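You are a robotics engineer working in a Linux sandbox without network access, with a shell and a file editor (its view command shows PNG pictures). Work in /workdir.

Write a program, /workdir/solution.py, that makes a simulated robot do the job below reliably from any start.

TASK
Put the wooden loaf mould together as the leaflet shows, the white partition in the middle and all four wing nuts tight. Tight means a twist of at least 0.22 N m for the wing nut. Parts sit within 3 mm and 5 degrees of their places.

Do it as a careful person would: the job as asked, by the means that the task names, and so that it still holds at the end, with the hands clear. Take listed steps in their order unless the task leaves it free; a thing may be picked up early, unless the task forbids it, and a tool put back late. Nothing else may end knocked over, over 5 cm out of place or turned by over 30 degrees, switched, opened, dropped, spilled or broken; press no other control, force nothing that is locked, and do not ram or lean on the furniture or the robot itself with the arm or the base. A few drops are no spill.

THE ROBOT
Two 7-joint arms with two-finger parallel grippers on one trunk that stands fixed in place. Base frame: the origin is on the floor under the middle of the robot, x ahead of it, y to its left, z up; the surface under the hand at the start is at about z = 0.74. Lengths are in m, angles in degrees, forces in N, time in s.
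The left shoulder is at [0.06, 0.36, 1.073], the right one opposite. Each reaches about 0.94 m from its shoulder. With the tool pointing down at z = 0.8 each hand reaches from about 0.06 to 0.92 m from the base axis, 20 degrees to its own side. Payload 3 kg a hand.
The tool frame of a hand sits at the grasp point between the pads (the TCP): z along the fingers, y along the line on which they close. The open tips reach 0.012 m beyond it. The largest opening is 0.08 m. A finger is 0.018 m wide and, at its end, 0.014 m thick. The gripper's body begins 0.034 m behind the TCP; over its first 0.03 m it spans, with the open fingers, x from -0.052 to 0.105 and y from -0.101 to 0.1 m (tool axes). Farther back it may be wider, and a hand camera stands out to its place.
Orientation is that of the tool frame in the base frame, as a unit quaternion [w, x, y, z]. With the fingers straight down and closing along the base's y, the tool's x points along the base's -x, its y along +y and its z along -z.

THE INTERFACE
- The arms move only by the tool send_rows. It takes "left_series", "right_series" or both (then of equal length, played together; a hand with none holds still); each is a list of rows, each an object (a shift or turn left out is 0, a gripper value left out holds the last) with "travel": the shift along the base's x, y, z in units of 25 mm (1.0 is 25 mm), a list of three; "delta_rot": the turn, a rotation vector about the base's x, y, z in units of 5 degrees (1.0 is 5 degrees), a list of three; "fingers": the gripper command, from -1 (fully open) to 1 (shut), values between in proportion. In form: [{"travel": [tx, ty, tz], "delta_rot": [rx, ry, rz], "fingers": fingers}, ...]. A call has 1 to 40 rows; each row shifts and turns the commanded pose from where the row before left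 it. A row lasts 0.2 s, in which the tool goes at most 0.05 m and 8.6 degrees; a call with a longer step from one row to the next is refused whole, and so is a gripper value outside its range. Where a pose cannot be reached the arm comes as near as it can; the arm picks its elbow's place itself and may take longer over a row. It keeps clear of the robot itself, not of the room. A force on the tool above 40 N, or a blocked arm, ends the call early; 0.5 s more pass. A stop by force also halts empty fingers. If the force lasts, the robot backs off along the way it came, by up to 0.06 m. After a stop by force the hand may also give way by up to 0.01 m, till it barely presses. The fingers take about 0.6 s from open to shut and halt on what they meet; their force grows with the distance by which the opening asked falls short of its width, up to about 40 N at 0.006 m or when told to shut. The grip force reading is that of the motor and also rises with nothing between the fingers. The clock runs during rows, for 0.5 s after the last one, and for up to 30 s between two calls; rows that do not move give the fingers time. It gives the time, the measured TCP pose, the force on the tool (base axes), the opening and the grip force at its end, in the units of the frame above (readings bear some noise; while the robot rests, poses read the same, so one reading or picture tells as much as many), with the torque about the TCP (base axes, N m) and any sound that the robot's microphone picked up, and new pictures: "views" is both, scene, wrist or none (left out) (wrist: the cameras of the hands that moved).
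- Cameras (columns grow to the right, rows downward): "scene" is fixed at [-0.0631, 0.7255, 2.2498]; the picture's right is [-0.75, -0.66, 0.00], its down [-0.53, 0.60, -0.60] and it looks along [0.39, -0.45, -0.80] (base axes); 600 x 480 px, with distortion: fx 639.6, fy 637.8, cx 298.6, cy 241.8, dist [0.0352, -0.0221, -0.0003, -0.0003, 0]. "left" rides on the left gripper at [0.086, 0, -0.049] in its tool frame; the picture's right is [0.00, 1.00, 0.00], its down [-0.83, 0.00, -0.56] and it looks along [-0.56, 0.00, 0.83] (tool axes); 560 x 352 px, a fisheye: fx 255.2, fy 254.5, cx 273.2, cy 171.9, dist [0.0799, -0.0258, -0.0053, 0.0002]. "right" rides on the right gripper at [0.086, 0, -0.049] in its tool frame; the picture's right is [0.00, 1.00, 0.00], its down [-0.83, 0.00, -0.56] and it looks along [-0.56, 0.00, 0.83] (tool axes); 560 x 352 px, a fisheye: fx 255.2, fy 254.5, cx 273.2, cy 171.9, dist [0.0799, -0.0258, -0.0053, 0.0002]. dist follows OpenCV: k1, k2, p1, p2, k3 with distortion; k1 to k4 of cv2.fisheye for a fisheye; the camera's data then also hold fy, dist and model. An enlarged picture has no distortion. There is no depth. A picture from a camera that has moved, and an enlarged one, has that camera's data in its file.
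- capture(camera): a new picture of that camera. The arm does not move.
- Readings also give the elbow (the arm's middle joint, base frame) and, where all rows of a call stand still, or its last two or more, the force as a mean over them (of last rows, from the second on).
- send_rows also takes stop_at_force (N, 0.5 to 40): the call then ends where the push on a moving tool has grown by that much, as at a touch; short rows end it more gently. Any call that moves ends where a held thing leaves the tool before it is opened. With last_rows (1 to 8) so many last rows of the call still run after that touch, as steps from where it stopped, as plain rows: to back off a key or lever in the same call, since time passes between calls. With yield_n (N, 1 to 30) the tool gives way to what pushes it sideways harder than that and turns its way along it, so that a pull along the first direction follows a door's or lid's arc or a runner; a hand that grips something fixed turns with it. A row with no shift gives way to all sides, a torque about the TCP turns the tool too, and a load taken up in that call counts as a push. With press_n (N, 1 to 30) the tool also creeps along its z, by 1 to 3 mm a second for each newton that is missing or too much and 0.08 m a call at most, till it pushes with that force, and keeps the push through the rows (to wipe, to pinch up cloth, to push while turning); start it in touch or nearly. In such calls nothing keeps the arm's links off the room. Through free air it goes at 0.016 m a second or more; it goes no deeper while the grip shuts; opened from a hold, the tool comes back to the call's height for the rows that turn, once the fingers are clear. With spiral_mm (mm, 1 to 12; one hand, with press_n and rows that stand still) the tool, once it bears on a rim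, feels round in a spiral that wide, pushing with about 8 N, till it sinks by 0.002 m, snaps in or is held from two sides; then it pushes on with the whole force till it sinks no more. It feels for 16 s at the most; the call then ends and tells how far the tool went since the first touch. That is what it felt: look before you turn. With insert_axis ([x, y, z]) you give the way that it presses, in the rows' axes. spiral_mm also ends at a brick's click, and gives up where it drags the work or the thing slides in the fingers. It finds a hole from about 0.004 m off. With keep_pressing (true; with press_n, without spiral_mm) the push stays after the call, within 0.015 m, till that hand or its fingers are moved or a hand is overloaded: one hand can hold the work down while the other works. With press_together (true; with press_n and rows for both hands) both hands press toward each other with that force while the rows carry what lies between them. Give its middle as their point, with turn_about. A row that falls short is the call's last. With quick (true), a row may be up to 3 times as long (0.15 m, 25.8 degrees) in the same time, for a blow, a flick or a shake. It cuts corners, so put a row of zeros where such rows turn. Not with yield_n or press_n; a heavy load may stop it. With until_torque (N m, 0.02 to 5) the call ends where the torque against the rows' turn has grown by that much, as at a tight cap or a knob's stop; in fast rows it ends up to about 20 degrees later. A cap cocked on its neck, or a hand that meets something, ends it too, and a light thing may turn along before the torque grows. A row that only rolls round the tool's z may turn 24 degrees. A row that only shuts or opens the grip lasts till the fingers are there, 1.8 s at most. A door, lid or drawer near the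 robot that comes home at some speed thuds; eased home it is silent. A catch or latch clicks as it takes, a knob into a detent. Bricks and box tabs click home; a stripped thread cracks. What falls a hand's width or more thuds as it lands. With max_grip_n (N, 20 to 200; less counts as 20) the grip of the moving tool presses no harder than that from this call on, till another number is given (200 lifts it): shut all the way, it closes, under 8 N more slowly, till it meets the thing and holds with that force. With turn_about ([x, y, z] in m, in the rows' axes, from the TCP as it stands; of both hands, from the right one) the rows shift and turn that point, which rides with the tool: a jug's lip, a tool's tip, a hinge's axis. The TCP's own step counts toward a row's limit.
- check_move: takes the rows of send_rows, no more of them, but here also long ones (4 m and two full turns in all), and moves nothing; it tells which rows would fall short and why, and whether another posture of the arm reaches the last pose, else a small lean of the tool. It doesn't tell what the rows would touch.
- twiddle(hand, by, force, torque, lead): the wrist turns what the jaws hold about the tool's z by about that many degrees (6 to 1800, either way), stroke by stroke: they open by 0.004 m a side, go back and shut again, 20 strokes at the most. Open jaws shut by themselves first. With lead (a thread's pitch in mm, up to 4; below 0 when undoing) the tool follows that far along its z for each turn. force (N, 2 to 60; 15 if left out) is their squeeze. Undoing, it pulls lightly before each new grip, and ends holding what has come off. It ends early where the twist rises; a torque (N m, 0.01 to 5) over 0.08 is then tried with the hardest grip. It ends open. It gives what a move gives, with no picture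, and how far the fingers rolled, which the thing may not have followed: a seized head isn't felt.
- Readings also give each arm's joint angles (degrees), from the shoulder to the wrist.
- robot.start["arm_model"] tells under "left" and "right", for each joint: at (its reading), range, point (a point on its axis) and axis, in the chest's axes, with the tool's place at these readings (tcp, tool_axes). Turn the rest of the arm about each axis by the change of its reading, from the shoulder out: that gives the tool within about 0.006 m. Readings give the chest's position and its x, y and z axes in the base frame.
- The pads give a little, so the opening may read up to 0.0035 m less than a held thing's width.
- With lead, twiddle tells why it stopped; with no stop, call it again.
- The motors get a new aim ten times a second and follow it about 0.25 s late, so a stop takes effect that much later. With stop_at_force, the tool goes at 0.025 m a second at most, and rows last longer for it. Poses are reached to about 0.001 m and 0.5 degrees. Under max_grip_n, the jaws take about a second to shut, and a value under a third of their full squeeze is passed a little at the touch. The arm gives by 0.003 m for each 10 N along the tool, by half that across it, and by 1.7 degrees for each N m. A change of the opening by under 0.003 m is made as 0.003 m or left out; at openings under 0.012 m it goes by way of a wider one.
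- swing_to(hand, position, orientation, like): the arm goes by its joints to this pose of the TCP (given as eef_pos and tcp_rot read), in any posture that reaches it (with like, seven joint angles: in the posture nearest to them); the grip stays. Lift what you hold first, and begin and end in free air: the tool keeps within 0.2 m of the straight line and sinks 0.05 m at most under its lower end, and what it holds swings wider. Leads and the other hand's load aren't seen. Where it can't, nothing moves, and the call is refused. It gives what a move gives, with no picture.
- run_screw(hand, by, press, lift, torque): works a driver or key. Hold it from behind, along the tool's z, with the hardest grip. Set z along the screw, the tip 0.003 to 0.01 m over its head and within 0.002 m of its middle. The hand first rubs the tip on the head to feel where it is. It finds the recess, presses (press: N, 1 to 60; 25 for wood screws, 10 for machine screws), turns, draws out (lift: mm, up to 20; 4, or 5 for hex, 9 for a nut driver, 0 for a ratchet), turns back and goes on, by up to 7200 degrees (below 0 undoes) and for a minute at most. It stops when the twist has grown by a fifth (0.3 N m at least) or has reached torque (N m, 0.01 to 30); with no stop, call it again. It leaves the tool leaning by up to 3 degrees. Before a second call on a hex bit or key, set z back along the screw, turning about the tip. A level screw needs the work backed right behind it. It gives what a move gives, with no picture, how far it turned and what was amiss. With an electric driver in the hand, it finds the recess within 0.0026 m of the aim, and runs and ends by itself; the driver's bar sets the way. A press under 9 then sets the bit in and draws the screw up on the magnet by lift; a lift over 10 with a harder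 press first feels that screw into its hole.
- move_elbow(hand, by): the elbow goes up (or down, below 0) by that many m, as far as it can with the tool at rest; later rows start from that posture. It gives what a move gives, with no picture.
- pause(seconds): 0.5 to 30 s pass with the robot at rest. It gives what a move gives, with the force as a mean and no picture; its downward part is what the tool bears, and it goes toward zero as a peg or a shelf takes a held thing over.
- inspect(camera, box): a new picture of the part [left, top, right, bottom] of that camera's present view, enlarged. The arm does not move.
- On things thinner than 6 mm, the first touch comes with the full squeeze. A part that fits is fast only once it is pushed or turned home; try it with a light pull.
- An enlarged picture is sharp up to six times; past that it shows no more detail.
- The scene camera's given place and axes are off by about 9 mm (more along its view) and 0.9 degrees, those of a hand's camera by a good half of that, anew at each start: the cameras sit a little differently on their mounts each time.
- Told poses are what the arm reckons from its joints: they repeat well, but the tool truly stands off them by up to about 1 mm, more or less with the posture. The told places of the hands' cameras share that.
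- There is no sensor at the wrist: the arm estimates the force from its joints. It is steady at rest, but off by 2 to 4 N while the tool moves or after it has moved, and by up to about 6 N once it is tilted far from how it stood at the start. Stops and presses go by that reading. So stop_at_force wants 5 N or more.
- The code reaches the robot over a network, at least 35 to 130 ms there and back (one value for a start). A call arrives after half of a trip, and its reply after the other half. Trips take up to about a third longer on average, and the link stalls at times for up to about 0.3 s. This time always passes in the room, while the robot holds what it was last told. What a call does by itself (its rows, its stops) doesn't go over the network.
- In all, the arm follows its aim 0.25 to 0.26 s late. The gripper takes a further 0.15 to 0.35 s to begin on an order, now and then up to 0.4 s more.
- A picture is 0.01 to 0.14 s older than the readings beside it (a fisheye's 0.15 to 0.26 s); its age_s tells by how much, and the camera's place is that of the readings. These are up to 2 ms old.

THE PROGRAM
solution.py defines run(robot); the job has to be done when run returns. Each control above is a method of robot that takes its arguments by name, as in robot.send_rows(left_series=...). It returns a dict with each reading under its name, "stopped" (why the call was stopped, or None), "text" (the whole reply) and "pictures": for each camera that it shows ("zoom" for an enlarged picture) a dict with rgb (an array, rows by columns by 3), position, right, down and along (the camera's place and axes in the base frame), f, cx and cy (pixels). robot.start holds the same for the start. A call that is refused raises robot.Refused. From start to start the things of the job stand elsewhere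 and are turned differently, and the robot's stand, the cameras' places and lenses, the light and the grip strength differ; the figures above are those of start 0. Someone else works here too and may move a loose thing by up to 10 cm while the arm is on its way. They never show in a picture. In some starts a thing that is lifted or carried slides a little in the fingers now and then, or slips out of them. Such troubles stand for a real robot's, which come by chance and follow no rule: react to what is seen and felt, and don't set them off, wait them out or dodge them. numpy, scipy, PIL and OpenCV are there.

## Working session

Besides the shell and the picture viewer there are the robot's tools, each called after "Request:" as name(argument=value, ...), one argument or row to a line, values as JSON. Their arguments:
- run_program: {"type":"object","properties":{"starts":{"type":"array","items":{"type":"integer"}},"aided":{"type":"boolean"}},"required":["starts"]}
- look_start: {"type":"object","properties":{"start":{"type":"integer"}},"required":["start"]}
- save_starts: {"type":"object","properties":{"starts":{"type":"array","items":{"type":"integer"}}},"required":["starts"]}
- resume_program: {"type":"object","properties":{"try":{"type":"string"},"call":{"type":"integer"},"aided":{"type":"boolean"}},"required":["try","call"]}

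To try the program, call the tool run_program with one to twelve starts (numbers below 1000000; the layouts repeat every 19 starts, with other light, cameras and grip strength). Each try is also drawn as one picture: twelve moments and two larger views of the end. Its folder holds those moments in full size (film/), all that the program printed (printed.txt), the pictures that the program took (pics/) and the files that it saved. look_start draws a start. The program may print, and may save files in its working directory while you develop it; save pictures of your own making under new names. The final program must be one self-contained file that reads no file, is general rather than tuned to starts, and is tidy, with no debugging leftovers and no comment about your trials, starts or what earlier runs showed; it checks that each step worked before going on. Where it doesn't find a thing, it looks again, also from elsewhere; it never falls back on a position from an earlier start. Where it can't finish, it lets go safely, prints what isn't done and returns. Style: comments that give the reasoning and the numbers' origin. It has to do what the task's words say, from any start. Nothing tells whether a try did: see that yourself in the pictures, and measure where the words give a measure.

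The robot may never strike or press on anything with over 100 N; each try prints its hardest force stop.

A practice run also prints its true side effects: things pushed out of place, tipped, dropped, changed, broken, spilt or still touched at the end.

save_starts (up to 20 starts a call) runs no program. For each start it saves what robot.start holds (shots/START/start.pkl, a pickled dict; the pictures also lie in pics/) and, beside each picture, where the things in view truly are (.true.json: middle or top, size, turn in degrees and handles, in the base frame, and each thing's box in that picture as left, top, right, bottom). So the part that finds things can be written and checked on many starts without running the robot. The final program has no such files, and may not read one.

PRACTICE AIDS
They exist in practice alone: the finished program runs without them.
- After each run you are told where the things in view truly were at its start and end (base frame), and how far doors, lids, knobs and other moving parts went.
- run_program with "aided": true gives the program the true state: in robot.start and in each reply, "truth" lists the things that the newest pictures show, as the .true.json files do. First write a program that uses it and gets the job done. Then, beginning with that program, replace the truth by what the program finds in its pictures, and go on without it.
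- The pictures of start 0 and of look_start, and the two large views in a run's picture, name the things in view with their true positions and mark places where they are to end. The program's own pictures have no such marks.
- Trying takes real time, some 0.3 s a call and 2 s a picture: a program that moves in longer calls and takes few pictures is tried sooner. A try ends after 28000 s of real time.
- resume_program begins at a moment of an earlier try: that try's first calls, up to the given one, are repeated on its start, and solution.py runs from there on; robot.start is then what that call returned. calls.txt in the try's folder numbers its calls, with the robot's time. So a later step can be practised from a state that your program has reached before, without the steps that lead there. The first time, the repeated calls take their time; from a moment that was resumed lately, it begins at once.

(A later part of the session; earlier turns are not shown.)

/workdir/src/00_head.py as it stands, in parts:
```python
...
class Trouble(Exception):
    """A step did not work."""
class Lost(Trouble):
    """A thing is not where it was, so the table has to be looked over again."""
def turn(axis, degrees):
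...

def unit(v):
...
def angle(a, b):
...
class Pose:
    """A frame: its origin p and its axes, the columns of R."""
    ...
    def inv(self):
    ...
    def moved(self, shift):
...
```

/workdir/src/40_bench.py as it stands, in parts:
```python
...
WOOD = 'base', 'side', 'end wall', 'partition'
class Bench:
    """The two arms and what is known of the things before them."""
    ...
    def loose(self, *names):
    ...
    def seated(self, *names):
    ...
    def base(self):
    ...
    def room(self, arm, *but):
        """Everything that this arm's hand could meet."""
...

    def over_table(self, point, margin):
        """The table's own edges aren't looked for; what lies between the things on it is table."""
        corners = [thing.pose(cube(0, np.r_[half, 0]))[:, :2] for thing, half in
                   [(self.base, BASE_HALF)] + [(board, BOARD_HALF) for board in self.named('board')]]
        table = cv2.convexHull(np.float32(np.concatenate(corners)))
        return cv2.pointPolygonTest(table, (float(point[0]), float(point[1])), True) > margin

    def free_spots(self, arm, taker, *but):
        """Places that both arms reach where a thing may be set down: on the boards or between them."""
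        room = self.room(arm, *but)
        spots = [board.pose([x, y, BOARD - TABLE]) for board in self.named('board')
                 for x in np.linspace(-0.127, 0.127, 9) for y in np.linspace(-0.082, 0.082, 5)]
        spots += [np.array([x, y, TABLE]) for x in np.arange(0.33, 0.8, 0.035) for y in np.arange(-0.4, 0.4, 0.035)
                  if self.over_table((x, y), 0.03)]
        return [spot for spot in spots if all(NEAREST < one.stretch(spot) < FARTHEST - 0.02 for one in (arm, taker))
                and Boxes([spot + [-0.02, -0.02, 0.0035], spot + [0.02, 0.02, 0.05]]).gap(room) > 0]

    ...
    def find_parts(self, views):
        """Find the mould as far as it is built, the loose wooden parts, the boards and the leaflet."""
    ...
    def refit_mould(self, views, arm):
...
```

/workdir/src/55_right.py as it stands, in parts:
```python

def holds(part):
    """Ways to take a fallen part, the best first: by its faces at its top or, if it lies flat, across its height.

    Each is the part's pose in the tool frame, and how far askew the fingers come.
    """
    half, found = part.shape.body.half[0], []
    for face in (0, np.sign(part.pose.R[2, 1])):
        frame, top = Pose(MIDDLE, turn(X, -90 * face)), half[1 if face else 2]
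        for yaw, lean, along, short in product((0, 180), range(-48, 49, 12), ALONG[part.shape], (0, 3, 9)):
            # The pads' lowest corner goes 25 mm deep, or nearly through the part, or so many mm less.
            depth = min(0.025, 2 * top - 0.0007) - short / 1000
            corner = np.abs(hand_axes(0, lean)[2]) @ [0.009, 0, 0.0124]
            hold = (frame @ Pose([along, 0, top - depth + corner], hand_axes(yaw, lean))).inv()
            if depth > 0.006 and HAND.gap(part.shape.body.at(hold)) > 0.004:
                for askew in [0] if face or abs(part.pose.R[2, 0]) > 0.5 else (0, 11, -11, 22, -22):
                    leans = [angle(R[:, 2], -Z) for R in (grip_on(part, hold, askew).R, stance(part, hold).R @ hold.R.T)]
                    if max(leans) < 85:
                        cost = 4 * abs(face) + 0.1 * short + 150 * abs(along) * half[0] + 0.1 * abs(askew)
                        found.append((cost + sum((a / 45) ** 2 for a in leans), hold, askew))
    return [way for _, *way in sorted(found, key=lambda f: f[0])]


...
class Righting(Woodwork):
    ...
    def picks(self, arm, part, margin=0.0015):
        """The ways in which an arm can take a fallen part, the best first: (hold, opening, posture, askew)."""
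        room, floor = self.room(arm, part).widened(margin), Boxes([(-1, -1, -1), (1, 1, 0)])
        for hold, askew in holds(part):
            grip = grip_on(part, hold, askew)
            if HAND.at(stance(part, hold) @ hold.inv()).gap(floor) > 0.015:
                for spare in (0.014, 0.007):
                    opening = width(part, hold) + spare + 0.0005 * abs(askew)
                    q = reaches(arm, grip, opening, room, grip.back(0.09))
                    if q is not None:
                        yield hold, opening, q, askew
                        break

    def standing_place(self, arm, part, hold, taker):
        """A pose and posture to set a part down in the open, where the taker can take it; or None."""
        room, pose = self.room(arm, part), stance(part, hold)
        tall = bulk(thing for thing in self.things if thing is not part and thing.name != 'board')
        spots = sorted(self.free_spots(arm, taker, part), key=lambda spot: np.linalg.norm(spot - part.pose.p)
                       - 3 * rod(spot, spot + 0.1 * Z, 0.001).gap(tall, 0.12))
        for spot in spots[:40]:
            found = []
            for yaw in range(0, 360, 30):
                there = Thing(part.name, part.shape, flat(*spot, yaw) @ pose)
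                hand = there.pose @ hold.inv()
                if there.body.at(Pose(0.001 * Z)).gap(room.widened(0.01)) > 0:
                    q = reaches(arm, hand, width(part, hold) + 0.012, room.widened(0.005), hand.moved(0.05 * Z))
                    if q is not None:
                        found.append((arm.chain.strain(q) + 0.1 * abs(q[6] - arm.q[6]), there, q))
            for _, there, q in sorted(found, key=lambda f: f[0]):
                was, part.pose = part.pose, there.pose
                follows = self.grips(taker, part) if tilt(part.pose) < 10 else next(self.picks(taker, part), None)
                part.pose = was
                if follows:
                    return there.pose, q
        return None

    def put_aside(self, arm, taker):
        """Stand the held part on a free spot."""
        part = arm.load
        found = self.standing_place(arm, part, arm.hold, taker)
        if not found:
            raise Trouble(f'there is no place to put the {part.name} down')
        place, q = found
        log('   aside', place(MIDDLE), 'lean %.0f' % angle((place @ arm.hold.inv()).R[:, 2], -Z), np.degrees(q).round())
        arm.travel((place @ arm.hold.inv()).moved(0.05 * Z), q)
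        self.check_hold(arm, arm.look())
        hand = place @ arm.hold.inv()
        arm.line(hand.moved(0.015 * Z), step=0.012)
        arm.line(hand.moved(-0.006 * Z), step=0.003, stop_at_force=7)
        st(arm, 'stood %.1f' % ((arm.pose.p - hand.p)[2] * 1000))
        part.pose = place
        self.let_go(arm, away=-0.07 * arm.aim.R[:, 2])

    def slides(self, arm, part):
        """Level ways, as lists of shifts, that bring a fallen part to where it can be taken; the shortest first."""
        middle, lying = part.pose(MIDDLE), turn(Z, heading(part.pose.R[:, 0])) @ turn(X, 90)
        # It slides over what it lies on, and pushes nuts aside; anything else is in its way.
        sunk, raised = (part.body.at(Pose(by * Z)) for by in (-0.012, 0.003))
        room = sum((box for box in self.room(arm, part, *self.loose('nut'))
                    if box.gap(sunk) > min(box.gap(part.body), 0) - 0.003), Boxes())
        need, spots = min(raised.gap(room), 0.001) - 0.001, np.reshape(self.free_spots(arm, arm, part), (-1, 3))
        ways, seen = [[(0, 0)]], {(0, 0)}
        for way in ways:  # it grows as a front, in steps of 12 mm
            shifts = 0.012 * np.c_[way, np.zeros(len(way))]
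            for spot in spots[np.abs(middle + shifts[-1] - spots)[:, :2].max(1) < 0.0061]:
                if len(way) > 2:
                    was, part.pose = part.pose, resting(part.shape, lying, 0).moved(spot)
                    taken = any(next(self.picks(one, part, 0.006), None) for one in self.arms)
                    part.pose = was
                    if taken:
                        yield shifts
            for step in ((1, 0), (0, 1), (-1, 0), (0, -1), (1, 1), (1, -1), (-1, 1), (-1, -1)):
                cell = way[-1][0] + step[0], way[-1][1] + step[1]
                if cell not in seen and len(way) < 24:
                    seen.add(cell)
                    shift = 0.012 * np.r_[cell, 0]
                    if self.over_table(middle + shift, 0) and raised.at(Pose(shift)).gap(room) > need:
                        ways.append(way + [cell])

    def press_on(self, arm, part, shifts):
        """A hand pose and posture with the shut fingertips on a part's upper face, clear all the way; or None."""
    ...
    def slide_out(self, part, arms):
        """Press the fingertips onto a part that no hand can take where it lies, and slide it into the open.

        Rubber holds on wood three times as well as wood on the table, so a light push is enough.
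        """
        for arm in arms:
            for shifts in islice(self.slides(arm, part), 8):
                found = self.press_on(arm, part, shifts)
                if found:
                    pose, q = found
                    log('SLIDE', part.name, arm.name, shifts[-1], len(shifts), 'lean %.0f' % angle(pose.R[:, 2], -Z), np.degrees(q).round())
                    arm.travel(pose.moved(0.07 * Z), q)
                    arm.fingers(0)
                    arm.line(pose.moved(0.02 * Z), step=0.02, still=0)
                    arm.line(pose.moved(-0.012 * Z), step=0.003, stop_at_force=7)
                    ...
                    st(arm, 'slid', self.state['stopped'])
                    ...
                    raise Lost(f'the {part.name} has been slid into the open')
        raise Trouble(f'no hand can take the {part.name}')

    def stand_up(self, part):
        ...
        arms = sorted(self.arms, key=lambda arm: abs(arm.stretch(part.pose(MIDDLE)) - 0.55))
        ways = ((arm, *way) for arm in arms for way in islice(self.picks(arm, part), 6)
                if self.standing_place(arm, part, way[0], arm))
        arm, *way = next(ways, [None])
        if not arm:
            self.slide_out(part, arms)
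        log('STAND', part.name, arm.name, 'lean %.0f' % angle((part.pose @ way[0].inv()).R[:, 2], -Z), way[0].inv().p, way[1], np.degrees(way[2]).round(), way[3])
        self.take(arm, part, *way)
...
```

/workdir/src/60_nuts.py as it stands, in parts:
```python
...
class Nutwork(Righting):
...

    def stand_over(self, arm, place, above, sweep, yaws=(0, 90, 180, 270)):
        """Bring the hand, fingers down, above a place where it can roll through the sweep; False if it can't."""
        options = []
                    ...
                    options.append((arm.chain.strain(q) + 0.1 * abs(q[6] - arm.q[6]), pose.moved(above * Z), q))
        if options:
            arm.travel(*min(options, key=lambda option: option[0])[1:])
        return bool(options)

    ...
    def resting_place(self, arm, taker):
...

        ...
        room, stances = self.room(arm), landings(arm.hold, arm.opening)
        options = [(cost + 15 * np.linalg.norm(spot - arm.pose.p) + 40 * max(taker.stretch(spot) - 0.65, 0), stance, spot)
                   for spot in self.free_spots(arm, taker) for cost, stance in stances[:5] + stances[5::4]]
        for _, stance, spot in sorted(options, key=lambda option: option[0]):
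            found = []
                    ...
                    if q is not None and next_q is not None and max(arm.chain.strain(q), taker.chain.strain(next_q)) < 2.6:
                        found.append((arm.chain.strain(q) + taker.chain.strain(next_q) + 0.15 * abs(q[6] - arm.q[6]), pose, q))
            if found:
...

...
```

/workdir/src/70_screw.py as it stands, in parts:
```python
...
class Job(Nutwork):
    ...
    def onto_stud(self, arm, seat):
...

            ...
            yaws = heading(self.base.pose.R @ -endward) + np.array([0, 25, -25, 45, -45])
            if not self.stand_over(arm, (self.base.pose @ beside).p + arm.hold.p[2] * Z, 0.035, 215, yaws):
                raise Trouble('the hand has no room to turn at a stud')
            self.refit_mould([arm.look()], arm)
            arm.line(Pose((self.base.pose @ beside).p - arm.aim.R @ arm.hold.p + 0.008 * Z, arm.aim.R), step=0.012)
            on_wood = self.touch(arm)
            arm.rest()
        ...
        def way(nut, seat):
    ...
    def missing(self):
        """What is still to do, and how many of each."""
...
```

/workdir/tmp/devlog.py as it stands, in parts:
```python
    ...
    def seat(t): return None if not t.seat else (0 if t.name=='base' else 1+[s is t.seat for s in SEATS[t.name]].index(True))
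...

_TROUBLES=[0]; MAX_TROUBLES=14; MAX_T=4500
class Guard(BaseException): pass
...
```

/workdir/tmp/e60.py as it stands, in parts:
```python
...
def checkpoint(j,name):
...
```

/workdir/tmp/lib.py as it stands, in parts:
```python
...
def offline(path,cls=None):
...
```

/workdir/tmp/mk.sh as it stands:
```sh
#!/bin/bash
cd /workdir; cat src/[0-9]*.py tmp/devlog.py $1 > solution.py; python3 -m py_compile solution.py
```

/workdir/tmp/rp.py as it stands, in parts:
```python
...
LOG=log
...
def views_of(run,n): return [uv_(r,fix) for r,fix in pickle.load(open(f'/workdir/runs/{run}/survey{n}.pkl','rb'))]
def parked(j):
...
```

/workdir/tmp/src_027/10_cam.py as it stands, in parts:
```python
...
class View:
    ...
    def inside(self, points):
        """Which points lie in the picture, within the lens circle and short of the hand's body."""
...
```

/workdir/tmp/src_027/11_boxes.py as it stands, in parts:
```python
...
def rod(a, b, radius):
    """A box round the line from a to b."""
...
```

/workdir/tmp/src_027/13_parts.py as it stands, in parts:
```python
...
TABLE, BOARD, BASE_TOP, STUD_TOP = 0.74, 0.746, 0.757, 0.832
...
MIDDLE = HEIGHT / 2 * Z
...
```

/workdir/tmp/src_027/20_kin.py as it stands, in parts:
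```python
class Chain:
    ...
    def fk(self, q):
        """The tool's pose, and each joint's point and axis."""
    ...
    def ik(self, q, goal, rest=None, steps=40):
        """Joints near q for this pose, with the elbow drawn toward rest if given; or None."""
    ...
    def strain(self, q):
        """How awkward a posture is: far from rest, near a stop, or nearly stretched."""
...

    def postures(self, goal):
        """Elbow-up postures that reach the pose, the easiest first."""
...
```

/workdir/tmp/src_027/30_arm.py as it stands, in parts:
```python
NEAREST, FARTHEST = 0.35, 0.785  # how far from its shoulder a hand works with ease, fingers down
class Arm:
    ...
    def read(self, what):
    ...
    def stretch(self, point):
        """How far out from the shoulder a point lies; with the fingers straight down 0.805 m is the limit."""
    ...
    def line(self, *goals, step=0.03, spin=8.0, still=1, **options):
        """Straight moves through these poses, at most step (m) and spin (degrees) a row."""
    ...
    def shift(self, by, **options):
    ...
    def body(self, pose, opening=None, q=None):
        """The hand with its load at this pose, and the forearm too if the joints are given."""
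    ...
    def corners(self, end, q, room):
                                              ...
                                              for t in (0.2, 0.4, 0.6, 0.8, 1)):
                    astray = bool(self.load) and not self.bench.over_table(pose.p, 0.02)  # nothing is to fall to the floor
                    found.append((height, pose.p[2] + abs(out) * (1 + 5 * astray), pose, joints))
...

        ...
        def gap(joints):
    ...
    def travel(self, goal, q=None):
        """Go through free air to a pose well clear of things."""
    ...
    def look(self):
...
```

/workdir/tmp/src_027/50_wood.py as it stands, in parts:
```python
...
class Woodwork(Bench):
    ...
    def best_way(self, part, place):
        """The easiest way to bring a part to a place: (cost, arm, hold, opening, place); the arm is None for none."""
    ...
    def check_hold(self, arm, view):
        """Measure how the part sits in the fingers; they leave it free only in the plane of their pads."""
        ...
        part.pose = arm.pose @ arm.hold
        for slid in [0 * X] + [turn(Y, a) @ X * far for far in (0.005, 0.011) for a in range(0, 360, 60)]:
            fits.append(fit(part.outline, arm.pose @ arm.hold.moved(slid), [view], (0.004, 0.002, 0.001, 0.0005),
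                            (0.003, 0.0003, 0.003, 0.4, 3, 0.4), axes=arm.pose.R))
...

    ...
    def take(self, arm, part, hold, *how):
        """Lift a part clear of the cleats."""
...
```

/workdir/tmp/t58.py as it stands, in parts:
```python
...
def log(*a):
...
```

```bash
cd /workdir; rm -rf tmp/src_029; cp -r src tmp/src_029; cat > tmp/ed.py <<'E'
def sub(f,a,b,n=1):
    f='/workdir/src/'+f; s=open(f).read(); assert s.count(a)==n,(f,a,s.count(a)); open(f,'w').write(s.replace(a,b))
E
python3 - <<'E'
exec(open('/workdir/tmp/ed.py').read())
# inside()
sub('40_bench.py','''    def over_table(self, point, margin):
        """The table's own edges aren't looked for; what lies between the things on it is table."""''','''    def inside(self, point):
        """How far a point surely lies within the table's edges: what lies between the things on it is table."""''')
sub('40_bench.py',"float(point[1])), True) > margin","float(point[1])), True)")
sub('40_bench.py',"if self.over_table((x, y), 0.03)]","if self.inside((x, y)) > 0.03]")
sub('30_arm.py',"not self.bench.over_table(pose.p, 0.02)","self.bench.inside(pose.p) < 0.02")
sub('55_right.py',"self.over_table(middle + shift, 0)","self.inside(middle + shift) > 0")
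# bulge
sub('20_kin.py','''    def postures(self, goal):''','''    def bulge(self, a, b):
        """How far the tool swings out of the straight line as the joints go from one posture to another."""
        places = np.array([self.fk(q)[0].p for q in np.linspace(a, b, 5)])
        return np.linalg.norm(places - np.linspace(places[0], places[-1], 5), axis=1).max()

    def postures(self, goal):''')
sub('55_right.py','''    def standing_place(self, arm, part, hold, taker):
        """A pose and posture to set a part down in the open, where the taker can take it; or None."""''','''    def standing_place(self, arm, part, hold, taker, start, bulge):
        """A pose and posture to set a part down in the open, where the taker can take it; or None.

        Should the part slip, it is to fall a short way and onto the table. So the place lies well within the
        table, and the way there from the posture at the start swings out no farther than the bulge.
        """''')
sub('55_right.py','''                       - 3 * rod(spot, spot + 0.1 * Z, 0.001).gap(tall, 0.12))''','''                       - 3 * rod(spot, spot + 0.1 * Z, 0.001).gap(tall, 0.12) - 3 * min(self.inside(spot), 0.12))''')
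sub('55_right.py','''                    if q is not None:
                        found.append((arm.chain.strain(q) + 0.1 * abs(q[6] - arm.q[6]), there, q))''','''                    if q is not None and arm.chain.bulge(start, q) < bulge:
                        found.append((arm.chain.strain(q) + 0.3 * np.linalg.norm(q - start), there, q))''')
sub('55_right.py','''        found = self.standing_place(arm, part, arm.hold, taker)
''','''        found = next(filter(None, (self.standing_place(arm, part, arm.hold, taker, arm.q, most) for most in BULGES)), None)
''')
sub('55_right.py','''        ways = ((arm, *way) for arm in arms for way in islice(self.picks(arm, part), 6)
                if self.standing_place(arm, part, way[0], arm))
        arm, *way = next(ways, [None])
        if not arm:
            self.slide_out(part, arms)
''','''        ways = ((arm, *way) for most in BULGES for arm in arms for way in islice(self.picks(arm, part), 6)
                if self.standing_place(arm, part, way[0], arm, way[2], most))
        arm, *way = next(ways, [None])
        if not arm:
            self.slide_out(part, arms)
            return self.open_up(part)
''')
sub('55_right.py','''        raise Trouble(f'no hand can take the {part.name}')
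''','''
    def open_up(self, part):
        """Take a wall or else a side out of the mould again, to get at a part that lies deep in it."""
        blocking = self.seated('end wall', 'partition') or self.seated('side')
        ways = [(self.best_way(other, other.pose), other) for other in blocking if other.body.gap(part.body, 0.2) < 0.15]
        (_, arm, hold, opening, _), other = min(ways, key=lambda way: way[0][0], default=([None] * 5, None))
        if not arm:
            raise Trouble(f'no hand can take the {part.name}')
        log('OPEN UP', other.name, arm.name)
        self.take(arm, other, hold, opening)
        arm.shift((STUD_TOP + 0.015 - other.pose.p[2]) * Z, step=0.01)
        other.seat = None
        self.put_aside(arm, arm)
''')
sub('55_right.py','''

def holds(part):''','''

BULGES = 0.06, 1  # how far a carried part may swing out of the straight line: as wished, and if need be


def holds(part):''')
# deep slides
sub('50_wood.py','''        for slid in [0 * X] + [turn(Y, a) @ X * far for far in (0.005, 0.011) for a in range(0, 360, 60)]:
''','''        down = unit(-arm.pose.R[2] * [1, 0, 1])
        for slid in [0 * X, *(turn(Y, a) @ down * far for far in (0.005, 0.011) for a in range(0, 360, 60)),
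                     0.017 * down, 0.021 * down, 0.025 * down]:
''')
sub('50_wood.py','''        self.check_hold(arm, arm.look())

    def let_go''','''        self.check_hold(arm, arm.look())
        if arm.hold.gap(hold)[0] > 0.014:  # it hangs by the fingertips, so it goes back to be taken anew
            arm.shift(-0.035 * Z, step=0.004, stop_at_force=7)
            part.pose = arm.pose @ arm.hold
            self.let_go(arm, away=-0.07 * arm.aim.R[:, 2])
            raise Lost(f'the {part.name} has slid in the fingers')

    def let_go''')
# nuts
sub('60_nuts.py','''    def stand_over(self, arm, place, above, sweep, yaws=(0, 90, 180, 270)):
        """Bring the hand, fingers down, above a place where it can roll through the sweep; False if it can't."""''','''    def stand_over(self, arm, place, above, sweep, yaws=(0, 90, 180, 270), asides=()):
        """Bring the hand, fingers down, above a place where it can roll through the sweep; False if it can't.

        It stops short of that by the first of the asides that has room.
        """''')
sub('60_nuts.py','''        if options:
            arm.travel(*min(options, key=lambda option: option[0])[1:])
        return bool(options)''','''        if not options:
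            return False
        _, pose, q = min(options, key=lambda option: option[0])
        stands = [(stand, arm.chain.ik(q, stand)) for stand in map(pose.moved, asides) if arm.stretch(stand.p) < FARTHEST]
        arm.travel(*next(((stand, joints) for stand, joints in stands if joints is not None
                          and arm.body(stand, q=joints).gap(self.room(arm)) > 0.015), (pose, q)))
        return True''')
sub('60_nuts.py','''40 * max(taker.stretch(spot) - 0.65, 0), stance, spot)
''','''40 * max(taker.stretch(spot) - 0.65, 0)
                    - 40 * min(self.inside(spot), 0.08), stance, spot)
''')
sub('60_nuts.py','''                        found.append((arm.chain.strain(q) + taker.chain.strain(next_q) + 0.15 * abs(q[6] - arm.q[6]), pose, q))''','''                        way = 0.15 * abs(q[6] - arm.q[6]) + 10 * arm.chain.bulge(arm.q, q)
                        found.append((arm.chain.strain(q) + taker.chain.strain(next_q) + way, pose, q))''')
sub('70_screw.py','''            if not self.stand_over(arm, (self.base.pose @ beside).p + arm.hold.p[2] * Z, 0.035, 215, yaws):
                raise Trouble('the hand has no room to turn at a stud')
            self.refit_mould([arm.look()], arm)
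            arm.line(Pose((self.base.pose @ beside).p - arm.aim.R @ arm.hold.p + 0.008 * Z, arm.aim.R), step=0.012)
''','''            # No hand reaches a nut that has fallen into the mould, so the mould is looked at from beside it.
            place = (self.base.pose @ beside).p
            asides = [self.base.pose.R @ (np.sign(seat.p) * [x, y, 0]) for x, y in ((0, 0.09), (0.09, 0.07), (0.12, 0))]
            asides.sort(key=lambda aside: np.linalg.norm(place + aside - arm.aim.p))
            if not self.stand_over(arm, place + arm.hold.p[2] * Z, 0.035, 215, yaws, asides):
                raise Trouble('the hand has no room to turn at a stud')
            self.refit_mould([arm.look()], arm)
            low = Pose((self.base.pose @ beside).p - arm.aim.R @ arm.hold.p + 0.008 * Z, arm.aim.R)
            arm.line(low.moved(0.01 * Z), low, step=0.015)
''')
E
cat tmp/t58.py; cat tmp/e61.py; grep -n "CHECKPOINT" runs/028_start11/log.txt; tail -3 runs/028_start11/calls.txt
```

```text
exec(open('/workdir/tmp/rp.py').read())
def log(*a):
    if a[0] in('FALLEN',): LOG(*a)
def plan(j,part):
    arms = sorted(j.arms, key=lambda arm: abs(arm.stretch(part.pose(MIDDLE)) - 0.55)); msg=''
    for k in range(3):
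        t0=time.time()
        if k and tilt(part.pose)<25: break
        r=next(((arm,way,f) for arm in arms for way in islice(j.picks(arm,part),6) for f in [j.standing_place(arm,part,way[0],arm)] if f),None)
        if not r:
            msg+=' | NONE picks %s'%[len(list(islice(j.picks(a,part),3))) for a in arms]
            f=next(((arm,sh,f) for arm in arms for sh in islice(j.slides(arm,part),8) for f in [j.press_on(arm,part,sh)] if f),None)
            return msg+(' SLIDE %s %s n%d lean %.0f'%(f[0].name,f[1][-1].round(2),len(f[1]),angle(f[2][0].R[:,2],-Z)) if f else ' NO SLIDE')+' %.0fs'%(time.time()-t0)
        arm,(hold,op,q,ask),(place,q2)=r
        ln=lambda p:angle((p@hold.inv()).R[:,2],-Z)*np.sign((p@hold.inv()).R[2,0])
        msg+=' | %s lean %.0f->%.0f ask %d at %s str %.1f %.1f d %.2f %.0fs'%(arm.name[0],ln(part.pose),ln(place),ask,(hold.inv().p*1000).round(),arm.chain.strain(q),arm.chain.strain(q2),np.linalg.norm((place(MIDDLE)-part.pose(MIDDLE))[:2]),time.time()-t0)
        part.pose=place
    return msg
if __name__=='__main__':
  for run,n,seated in [('022_start0',3,1),('022_start2',2,1),('022_start5',2,1),('022_start10',2,1)][int(sys.argv[1])::2]:
    j=first(run); sides=j.named('side'); LOG(run)
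    if seated: sides[0].seat=min(SEATS['side'],key=lambda s:(j.base.pose@s).p[0]); j.place_mould(j.base.pose)
    j.handled=sides[1]; j.came_from=sides[1].pose.p; t0=time.time()
    try: j.find_parts(views_of(run,n))
    except Lost as e: LOG(e); continue
    LOG('%.0fs'%(time.time()-t0))
    for part in j.loose(*WOOD):
        if tilt(part.pose)>15 or part.name=='side': LOG(part.name,plan(j,part))
class Shim:
    def __init__(self,robot,start): self.__dict__['r']=robot; self.__dict__['start']=start
    def __getattr__(self,n): return getattr(self.r,n)
def restore(cls,robot,path):
    d=pickle.load(open(path,'rb')); kinds=[BASE,SIDE,WALL]+BOARDS+[NUT,LUMP]
    now=robot.start
    j=cls(Shim(robot,d['start'])); j.state=now; j.points,j.surveys,j.drawn=d['points'],d['surveys'],d['drawn']
    for a,(fix,parked) in zip(j.arms,d['arms']): a.fix,a.parked,a.aim=fix,parked,a.pose
    for name,k,p,R,seat,nut in d['things']:
        t=Nut(p) if name=='nut' else Thing(name,None,None)
        t.shape,t.pose=kinds[k] if isinstance(k,int) else Shape(1,[k[0][0]-k[1][0],k[0][0]+k[1][0]]),Pose(p,R)
        t.seat=None if seat is None else Pose() if seat==0 else SEATS[name][seat-1]
        if nut: t.support,t.wound,t.tight=nut
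        j.things.append(t)
    if d.get('handled'):
        n,p,R,j.came_from=d['handled']; j.handled=Thing(n,SIDE if n=='side' else WALL,Pose(p,R))
    return j

def run(robot):
    j=restore(Job,robot,'/workdir/runs/025_start12/pre2.pkl')
    part=j.loose('side')[0]; part.pose=flat(0.592,0.279,0.746,11)
    arm=j.arms[0]; arm.parked=False; goal=arm.pose
    q=min(arm.chain.postures(goal), key=lambda p: abs(p[6]-arm.q[6]))
    print(np.degrees(arm.q).round(),np.degrees(q).round())
    print([arm.chain.fk(x)[0].p.round(3).tolist() for x in np.linspace(arm.q,q,12)])
    arm.detour(goal,q)
    print(np.degrees(arm.q).round(),arm.pose.gap(goal))
    print(open('log.txt').read())
62:CHECKPOINT pre2 t 208.1
118:CHECKPOINT pre3 t 292.5
241 413.1 s pause
242 413.2 s capture
243 443.3 s capture
```

```bash
cd /workdir; cat > tmp/t71.py <<'E'
exec(open('/workdir/tmp/rp.py').read()); exec(open('/workdir/tmp/cases.py').read())
def log(*a):
    if a[0] in('FALLEN',): LOG('  ',*a)
def plan(j,part):
    msg=''
    for k in range(3):
        arms = sorted(j.arms, key=lambda arm: abs(arm.stretch(part.pose(MIDDLE)) - 0.55)); t0=time.time()
        if k and not part.fallen: break
        r=next(((arm,way,f,m) for m in BULGES for arm in arms for way in islice(j.picks(arm,part),6) for f in [j.standing_place(arm,part,way[0],arm,way[2],m)] if f),None)
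        if not r:
            msg+=' | NONE picks %s'%[len(list(islice(j.picks(a,part),3))) for a in arms]
            f=next(((arm,sh,f) for arm in arms for sh in islice(j.slides(arm,part),8) for f in [j.press_on(arm,part,sh)] if f),None)
            return msg+(' SLIDE %s %s n%d lean %.0f'%(f[0].name,f[1][-1].round(2),len(f[1]),angle(f[2][0].R[:,2],-Z)) if f else ' NO SLIDE')+' %.0fs'%(time.time()-t0)
        arm,(hold,op,q,ask),(place,q2),m=r
        ln=lambda p:angle((p@hold.inv()).R[:,2],-Z)*np.sign((p@hold.inv()).R[2,0])
        msg+=' | %s lean %.0f->%.0f ask %d at %s str %.1f %.1f bulge %.2f in %.2f d %.2f %.0fs'%(arm.name[0],ln(part.pose),ln(place),ask,(hold.inv().p*1000).round(),arm.chain.strain(q),arm.chain.strain(q2),arm.chain.bulge(q,q2),j.inside(place.p),np.linalg.norm((place(MIDDLE)-part.pose(MIDDLE))[:2]),time.time()-t0)
        part.pose=place
    return msg
def found(run,n):
    import os
    f=f'/workdir/tmp/found_{run}_{n}.pkl'
    j=offline(f'/workdir/runs/{run}/pre{n}.pkl'); parked(j); j.first_views=views_of(run,1)
    j.things=[t for t in j.things if t.seat or np.linalg.norm(t.pose.p-j.handled.pose.p)>1e-6]
    Bench.find_parts(j,views_of(run,n)); return j
if __name__=='__main__':
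  for run,n in [('028_start11',2),('028_start1',2),('028_start3',3),('028_start7',3),('028_start7',2),('028_start9',2)][int(sys.argv[1])::2]:
    LOG(run,n); t0=time.time(); j=found(run,n); LOG('   %.0fs'%(time.time()-t0),[t.name for t in j.seated(*WOOD)])
    for part in j.loose(*WOOD):
        while part.fallen:
            m=plan(j,part); LOG('  ',m)
            if 'NO SLIDE' not in m: break
            b=j.seated('end wall','partition') or j.seated('side')
            if not b: break
            o=min(b,key=lambda o:j.best_way(o,o.pose)[0]); j.things.remove(o); LOG('   out',o.name)
E
(python3 tmp/t71.py 0 > tmp/o0 2>&1 &  python3 tmp/t71.py 1 > tmp/o1 2>&1; wait); cat tmp/o0 tmp/o1
```

```text
028_start11 2
   FALLEN end wall [0.619 ,0.1219,0.7629] [-0.  , 1.  ,-0.02] 0.6568
   33s ['base', 'side', 'side']
    | NONE picks [0, 0] NO SLIDE 7s
   out side
    | NONE picks [0, 0] NO SLIDE 33s
   out side
    | l lean 48->-42 ask 0 at [-15.  11.  33.] str 1.7 1.0 bulge 0.03 in 0.13 d 0.21 1s | l lean -42->48 ask 0 at [-15.  -0.  56.] str 2.1 0.9 bulge 0.01 in 0.11 d 0.08 0s
028_start3 3
   FALLEN end wall [0.7241,0.0358,0.8378] [-0.55, 0.35, 0.76] 0.6943
   24s ['base', 'side', 'side', 'end wall']
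    | l lean -31->12 ask 0 at [ 0. -0. 55.] str 1.2 0.9 bulge 0.02 in 0.14 d 0.21 0s
028_start7 2
   FALLEN end wall [0.5833,0.0295,0.8283] [ 0.  , 1.  ,-0.01] 0.6812
   21s ['base', 'side', 'side']
    | l lean -36->54 ask 0 at [ 0. 11. 33.] str 1.6 1.4 bulge 0.02 in 0.09 d 0.21 2s | l lean -42->48 ask 0 at [-15.  -0.  56.] str 2.5 1.2 bulge 0.03 in 0.12 d 0.00 0s
028_start1 2
   FALLEN end wall [0.723 ,0.1856,0.8379] [-0.6 , 0.03, 0.8 ] 0.6468
   33s ['base', 'side', 'side']
    | l lean -13->24 ask 0 at [ 0. -0. 56.] str 1.6 1.1 bulge 0.02 in 0.13 d 0.15 0s
028_start7 3
   FALLEN end wall [ 0.7108,-0.0597, 0.8017] [-1.  ,-0.02, 0.01] 0.6353
   28s ['base', 'side', 'side', 'end wall']
    | l lean -41->48 ask 0 at [-30.  -0.  56.] str 2.0 2.0 bulge 0.06 in 0.12 d 0.14 0s
028_start9 2
Traceback (most recent call last):
  File "/workdir/tmp/t71.py", line 27, in <module>
    LOG(run,n); t0=time.time(); j=found(run,n); LOG('   %.0fs'%(time.time()-t0),[t.name for t in j.seated(*WOOD)])
                                  ~~~~~^^^^^^^
  File "/workdir/tmp/t71.py", line 24, in found
    Bench.find_parts(j,views_of(run,n)); return j
    ~~~~~~~~~~~~~~~~^^^^^^^^^^^^^^^^^^^
  File "/workdir/src/40_bench.py", line 151, in find_parts
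    raise Lost('not all the wooden parts were found')
Lost: not all the wooden parts were found
```

```bash
cd /workdir; grep -E "FALLEN|truth" runs/028_start9/log.txt | head -8 | cut -c1-200; cat > tmp/t72.py <<'E'
__name__='x'
exec(open('/workdir/tmp/t71.py').read())
def log(*a):
    if a[0].strip() in('FALLEN','fallen','search','found'): LOG('  ',*a)
found(sys.argv[1],int(sys.argv[2]))
E
python3 tmp/t72.py 028_start9 2 2>&1 | head -45; cat src/12_fit.py
```

```text
FALLEN end wall [ 0.5778,-0.1143, 0.7952] [ 0.69, 0.71,-0.12] 0.5663
   truth {'name': 'grooved side', 'centre': [0.539, -0.056, 0.79], 'yaw': -102.0, 'tilt': 0, 'foot_top_z': [0.757, 0.823]}
   truth {'name': 'end wall', 'centre': [0.609, 0.285, 0.779], 'yaw': -84.0, 'tilt': 0, 'foot_top_z': [0.746, 0.812]}
   truth {'name': 'grooved side', 'centre': [0.641, -0.079, 0.79], 'yaw': 78.0, 'tilt': 0, 'foot_top_z': [0.757, 0.823]}
   truth {'name': 'end wall', 'centre': [0.579, -0.114, 0.795], 'yaw': 162.0, 'tilt': 97, 'foot_top_z': [0.757, 0.833]}
   truth {'name': 'loaf partition', 'centre': [0.566, -0.453, 0.779], 'yaw': -93.0, 'tilt': 0, 'foot_top_z': [0.746, 0.812]}
   truth {'name': 'right mould parts board', 'centre': [0.53, -0.376, 0.749], 'yaw': -93.0, 'tilt': 0, 'foot_top_z': [0.74, 0.758]}
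   truth {'name': 'grooved side', 'centre': [0.539, -0.058, 0.79], 'yaw': -102.0, 'tilt': 0, 'foot_top_z': [0.757, 0.823]}
      search [3.4,2.9,2.8,2.6,2.5,2.4,2.2,2.1,2.1,2.1,1.9,1.9]
         fallen [ 0.5765,-0.1105, 0.7922] [-0.6 , 0.78, 0.16] 0.4326 959
         fallen [ 0.5712,-0.1054, 0.7821] [0.62,0.74,0.27] 0.4673 570
         fallen [ 0.5792,-0.1155, 0.799 ] [-0.47, 0.86, 0.19] 0.3505 863
         fallen [ 0.5782,-0.1087, 0.7746] [0.34,0.87,0.37] 0.3319 530
         fallen [ 0.5728,-0.1017, 0.7736] [0.41,0.82,0.4 ] 0.3847 517
         fallen [ 0.5582,-0.0904, 0.7836] [-0.47, 0.78,-0.42] 0.2993 630
         fallen [ 0.5702,-0.1003, 0.7705] [0.19,0.9 ,0.39] 0.3048 551
         fallen [ 0.5943,-0.1244, 0.7803] [ 0.44, 0.87,-0.23] 0.304 774
         fallen [ 0.5641,-0.1053, 0.8093] [-0.47, 0.86, 0.21] 0.2671 995
         fallen [ 0.5876,-0.1243, 0.8057] [ 0.29, 0.91,-0.3 ] 0.2918 791
         fallen [ 0.5776,-0.0762, 0.782 ] [-0.22, 0.19, 0.96] 0.2693 530
         fallen [ 0.5779,-0.0698, 0.7817] [ 0.27,-0.3 , 0.92] 0.2618 514
         fallen [ 0.5756,-0.1382, 0.8822] [-0.01, 0.01, 1.  ] 0.1731 794
         fallen [ 0.564 ,-0.1055, 0.8096] [-0.5 , 0.84, 0.21] 0.2849 1007
         fallen [ 0.5681,-0.1059, 0.81  ] [-0.5 , 0.8 , 0.34] 0.2916 1005
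         fallen [ 0.5611,-0.1007, 0.8108] [-0.52, 0.81, 0.26] 0.2663 1002
         fallen [ 0.5701,-0.1075, 0.8107] [-0.5 , 0.81, 0.32] 0.2467 1027
         fallen [ 0.5654,-0.105 , 0.809 ] [-0.55, 0.8 , 0.24] 0.28 1031
         fallen [ 0.5645,-0.1048, 0.808 ] [-0.58, 0.79, 0.19] 0.3395 1053
         fallen [ 0.5624,-0.1055, 0.8076] [-0.52, 0.85, 0.09] 0.2793 1000
         fallen [ 0.5706,-0.1085, 0.8096] [-0.44, 0.82, 0.35] 0.2836 988
         fallen [ 0.568 ,-0.1084, 0.8098] [-0.48, 0.83, 0.27] 0.2601 1022
         fallen [ 0.5634,-0.1042, 0.8096] [-0.62, 0.77, 0.17] 0.336 1049
         fallen [ 0.5603,-0.1057, 0.8111] [-0.63, 0.77, 0.12] 0.3093 1062
         fallen [ 0.5635,-0.107 , 0.8134] [-0.62, 0.76, 0.21] 0.287 1080
         fallen [ 0.564 ,-0.1072, 0.8079] [-0.57, 0.79, 0.22] 0.2808 1042
         fallen [ 0.5665,-0.1063, 0.8114] [-0.67, 0.72, 0.21] 0.3198 1058
         fallen [ 0.5637,-0.1062, 0.8122] [-0.6 , 0.78, 0.17] 0.2996 1055
   found base [ 0.5903,-0.0677, 0.7399] 77.8 1
   found side [ 0.641 ,-0.0787, 0.7572] 77.8 1
   found side [ 0.5394,-0.0567, 0.7566] -102.2 1
   found leaflet [ 0.8311,-0.0317, 0.8459] -84.25 1
   found end wall [ 0.5651,-0.4629, 0.7467] 177.1 0.6242
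   found end wall [0.6062,0.2838,0.7453] 5.324 0.5698
   found board [ 0.5296,-0.3763, 0.74  ] -2.905 1
   found board [0.5711,0.2508,0.74  ] 5.506 0.6541
Traceback (most recent call last):
  File "/workdir/tmp/t72.py", line 5, in <module>
    found(sys.argv[1],int(sys.argv[2]))
    ~~~~~^^^^^^^^^^^^^^^^^^^^^^^^^^^^^^
  File "<string>", line 24, in found
  File "/workdir/src/40_bench.py", line 151, in find_parts
    raise Lost('not all the wooden parts were found')
x.Lost: not all the wooden parts were found
class Shape:
    """A thing as the edges that it shows and the convex solids that hide them."""
    def __init__(self, spacing, *corners):
        self.spacing, self.cones, self.solids = spacing, [], []
        self.body = Boxes(*corners)
        self.marks = np.zeros((0, 4, 3))  # point, tangent and the normals of the two faces that meet

    def edge(self, a, b, face, other=None, spacing=None):
        a, b = np.array(a, float), np.array(b, float)
        n = max(1, int(round(np.linalg.norm(b - a) / (spacing or self.spacing))))
        rest = [unit(b - a), face, face if other is None else other]
        self.marks = np.r_[self.marks, [[a + (b - a) * (i + 0.5) / n, *rest] for i in range(n)]]

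    def ring(self, centre, radius, face, rim=False, n=16):
        """A level circle: a hole's mouth, or with rim a round body's edge."""
        for a in np.arange(n) * 2 * np.pi / n:
            out = np.array([np.cos(a), np.sin(a), 0])
            self.marks = np.r_[self.marks, [[centre + radius * out, np.cross(Z, out), face, out if rim else face]]]

    def solid(self, normals, points):
        normals = unit(np.array(normals, float))
        self.solids.append((normals, (normals * points).sum(1)))

    def block(self, low, high):
        self.solid([X, Y, Z, -X, -Y, -Z], np.array([high] * 3 + [low] * 3, float))

    def box(self, low, high, skip=()):
        """A box with its twelve edges, less those between the pairs of faces in skip."""
        ends = np.array([low, high], float)
        for i, j, k in ((0, 1, 2), (1, 2, 0), (2, 0, 1)):
            for u in (0, 1):
                for v in (0, 1):
                    if {'-+'[u] + 'xyz'[j], '-+'[v] + 'xyz'[k]} not in skip:
                        line = ends.copy()
                        line[:, j], line[:, k] = ends[u, j], ends[v, k]
                        self.edge(*line, np.eye(3)[j] * (2 * u - 1), np.eye(3)[k] * (2 * v - 1))
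        self.block(low, high)

    def add(self, other, pose):
        """Take in another shape that stands upright at this pose."""
        self.marks = np.r_[self.marks, other.marks @ pose.R.T + np.outer([1, 0, 0, 0], pose.p)]
        self.cones += [(pose(foot), *sizes) for foot, *sizes in other.cones]
        self.solids += [(n @ pose.R.T, offsets + n @ pose.R.T @ pose.p) for n, offsets in other.solids]
        self.body += other.body.at(pose)

    def hides(self, points, eye, margin):
        """Which points the solids, grown by margin, hide from the eye (all in the shape's frame)."""
        hidden = np.zeros(len(points), bool)
        for normals, offsets in self.solids:
            out, rate = points @ normals.T - offsets - margin, (eye - points) @ normals.T
            at = -out / np.where(np.abs(rate) < 1e-9, 1e-9, rate)
            enter = np.where(rate <= -1e-9, at, 0).max(1, initial=0)
            hidden |= enter < np.where(rate > -1e-9, at, 1).min(1, initial=1)
        return hidden

    def seen_from(self, eye):
        """Points and tangents of the edges that show from there, outlines of round parts included."""
        points, tangents, face, other = self.marks.transpose(1, 0, 2)
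        sight = unit(eye - points)
        keep = ((face * sight).sum(1) > 0.03) | ((other * sight).sum(1) > 0.03)
        points, tangents = [points[keep]], [tangents[keep]]
        for foot, r0, height, r1, n in self.cones:
            d = eye - foot
            cosine = (r0 + (r1 - r0) * d[2] / height) / (np.hypot(d[0], d[1]) + 1e-9)
            if abs(cosine) < 0.95:
                for side in (-1, 1):
                    a = np.arctan2(d[1], d[0]) + side * np.arccos(cosine)
                    out = np.array([np.cos(a), np.sin(a), 0])
                    run = (r1 - r0) * out + height * Z
                    points.append(foot + r0 * out + np.outer((np.arange(n) + 0.5) / n, run))
                    tangents.append(np.tile(unit(run), (n, 1)))
        points, tangents = np.concatenate(points), np.concatenate(tangents)
        keep = ~self.hides(points, eye, -0.0002) & (np.abs((tangents * unit(eye - points)).sum(1)) < 0.96)
        return points[keep], tangents[keep]


def finger_shape(opening):
    shape = Shape(0.002)
    for low, high in finger_corners(opening):
        shape.block(low, high)
    return shape


def in_the_open(view, points, others=(), fingers=True):
    """Which points the view shows, past the fingers and the other (shape, pose) pairs."""
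    ok = view.inside(points)
    screens = list(others) + ([(finger_shape(view.opening), view.tool)] if fingers and view.tool else [])
    for shape, pose in screens:
        back = pose.inv()
        ok &= ~shape.hides(back(points), back(view.p), 0.0006)
    return ok


def find_edges(view, points, tangents, reach):
    """Look across each expected edge, reach (m) either way, for a step in colour.

    Gives the found pixel, the edge's normal there, metres per pixel and the step's strength (0 to 1).
    """
    uv = view.project(points)
    along = unit(view.project(points + 1e-4 * tangents) - uv)
    across = along[:, ::-1] * [1, -1]
    scale = np.linalg.norm(points - view.p, axis=1) / view.f[0]
    step = np.maximum(reach / scale / 8, 0.3)
    tones, blur = view.tones(np.median(step) * 0.9)
    offsets = np.arange(-10, 11)[:, None, None] * step[:, None, None, None] * across[:, None, None]
    spread = np.array([-1.5, 0, 1.5])[:, None] * blur * along[:, None, None]
    profile = sample(tones, uv[:, None, None] + offsets + spread).mean(2)
    rise = np.linalg.norm(profile[:, 2:] - profile[:, :-2], axis=2) / (2 * step[:, None]) * blur
    low, mid, high = rise[:, :-2], rise[:, 1:-1], rise[:, 2:]
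    strength = mid ** 2 / (mid ** 2 + 0.04 ** 2) * ((mid >= low) & (mid > high))  # grain gives about 0.01
    k = (strength * mid ** 0.25 * np.exp(-(np.arange(-8, 9) / 8) ** 2)).argmax(1)
    low, mid, high, strength = (a[np.arange(len(k)), k] for a in (low, mid, high, strength))
    peak = (k - 8 + np.clip((low - high) / (2 * (low - 2 * mid + high) - 1e-9), -0.5, 0.5)) * step
    return uv + peak[:, None] * across, across, scale, strength


def edge_sightings(shape, pose, views, reach, others=(), fingers=True):
    sightings = []
    for view in views:
        points, tangents = shape.seen_from(pose.inv()(view.p))
        keep = in_the_open(view, pose(points), others, fingers)
        if keep.sum() > 3:
            found = find_edges(view, pose(points[keep]), tangents[keep] @ pose.R.T, reach)
            sightings.append((view, points[keep], *found))
    return sightings


def edge_misses(sightings, pose):
    """How far (m) each expected edge lies off the found one."""
    return np.concatenate([((view.project(pose(points)) - uv) * across).sum(1) * scale
                           for view, points, uv, across, scale, _ in sightings])


def nudged(pose, change):
    return Pose(pose.p + change[:3], cv2.Rodrigues(np.array(change[3:], float))[0] @ pose.R)


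def fit(shape, pose, views, reaches, slack, others=(), axes=np.eye(3)):
    """Draw the shape's edges onto those in the views, looking less far each round.

    slack: how far the pose may well be off, in m along and degrees about the axes.
    Gives the pose, the share of its edges that were found in place, and their number.
    """
    axes = np.kron(np.eye(2), axes)
    stiff = axes @ np.diag(np.r_[slack[:3], np.radians(slack[3:])] ** -2.0) @ axes.T
    prior = pose
    for reach in reaches:
        sightings = edge_sightings(shape, pose, views, reach, others)
        if not sightings:
            return pose, 0.0, 0
        scale, strength = (np.concatenate([s[i] for s in sightings]) for i in (4, 5))
        noise = np.maximum(0.3 * reach, 0.6 * scale)
        miss = edge_misses(sightings, pose)
        J = np.array([edge_misses(sightings, nudged(pose, e * 1e-5)) - miss for e in np.eye(6)]).T / 1e-5
        off = np.r_[pose.p - prior.p, np.radians(rotvec(pose.R @ prior.R.T))]
        change = np.zeros(6)
        for _ in range(4):
            # Neighbouring points on an edge share their errors, so each counts as a third.
            weight = strength / (1 + ((miss + J @ change) / noise) ** 2) ** 2 / noise ** 2 / 3
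            change = -np.linalg.solve(J.T @ (J * weight[:, None]) + stiff, J.T @ (weight * miss) + stiff @ off)
        pose = nudged(pose, change)
    agree = strength * np.exp(-((miss + J @ change) / (1.5 * noise)) ** 2)
    return pose, float(agree.mean()), len(agree)
```

```bash
cd /workdir; cat >> tmp/devlog.py <<'E'

import threading, collections
_PROF=collections.Counter(); _PC=[time.process_time()]
def _wrap(owner,name):
    f=getattr(owner,name) if owner else globals()[name]
    def g(*a,**k):
        t=time.process_time()
        try: return f(*a,**k)
        finally: _PROF[name]+=time.process_time()-t
    setattr(owner,name,g) if owner else globals().__setitem__(name,g)
for o,n in [(None,'calibrate'),(Nutwork,'find_parts'),(Bench,'find_fallen'),(NutLooks,'search'),(NutLooks,'__init__'),(None,'fit_nut'),(Job,'find_stud'),(Nutwork,'resting_place'),(Nutwork,'turning_grip'),(Arm,'route'),(Woodwork,'best_way'),(Nutwork,'roll_room'),(Righting,'standing_place'),(None,'keep'),(None,'dump'),(Arm,'call'),(Arm,'look'),(Arm,'zoom')]: _wrap(o,n)
_run2=run
def run(robot):
    _run2(robot); log('CPU %.0f wall %.0f'%(time.process_time()-_PC[0],time.time()-_T0),{k:round(v) for k,v in _PROF.most_common()})
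_survey0=Bench.survey
def _survey1(self):
    if self.things and self.missing().get('wooden parts not in place'): checkpoint(self,'pre%d'%(self.surveys+1))
    elif self.things: checkpoint(self,'npre%d'%(self.surveys+1))
    _survey0(self)
Bench.survey=_survey1
E
sed -i 's/^    if self.things: checkpoint(self,.pre%d.%(self.surveys+1))$//' tmp/e60.py; sed -i 's/MAX_TROUBLES=14; MAX_T=4500/MAX_TROUBLES=20; MAX_T=4500/' tmp/devlog.py; tmp/mk.sh tmp/e0.py
```

```text
(no output)
```

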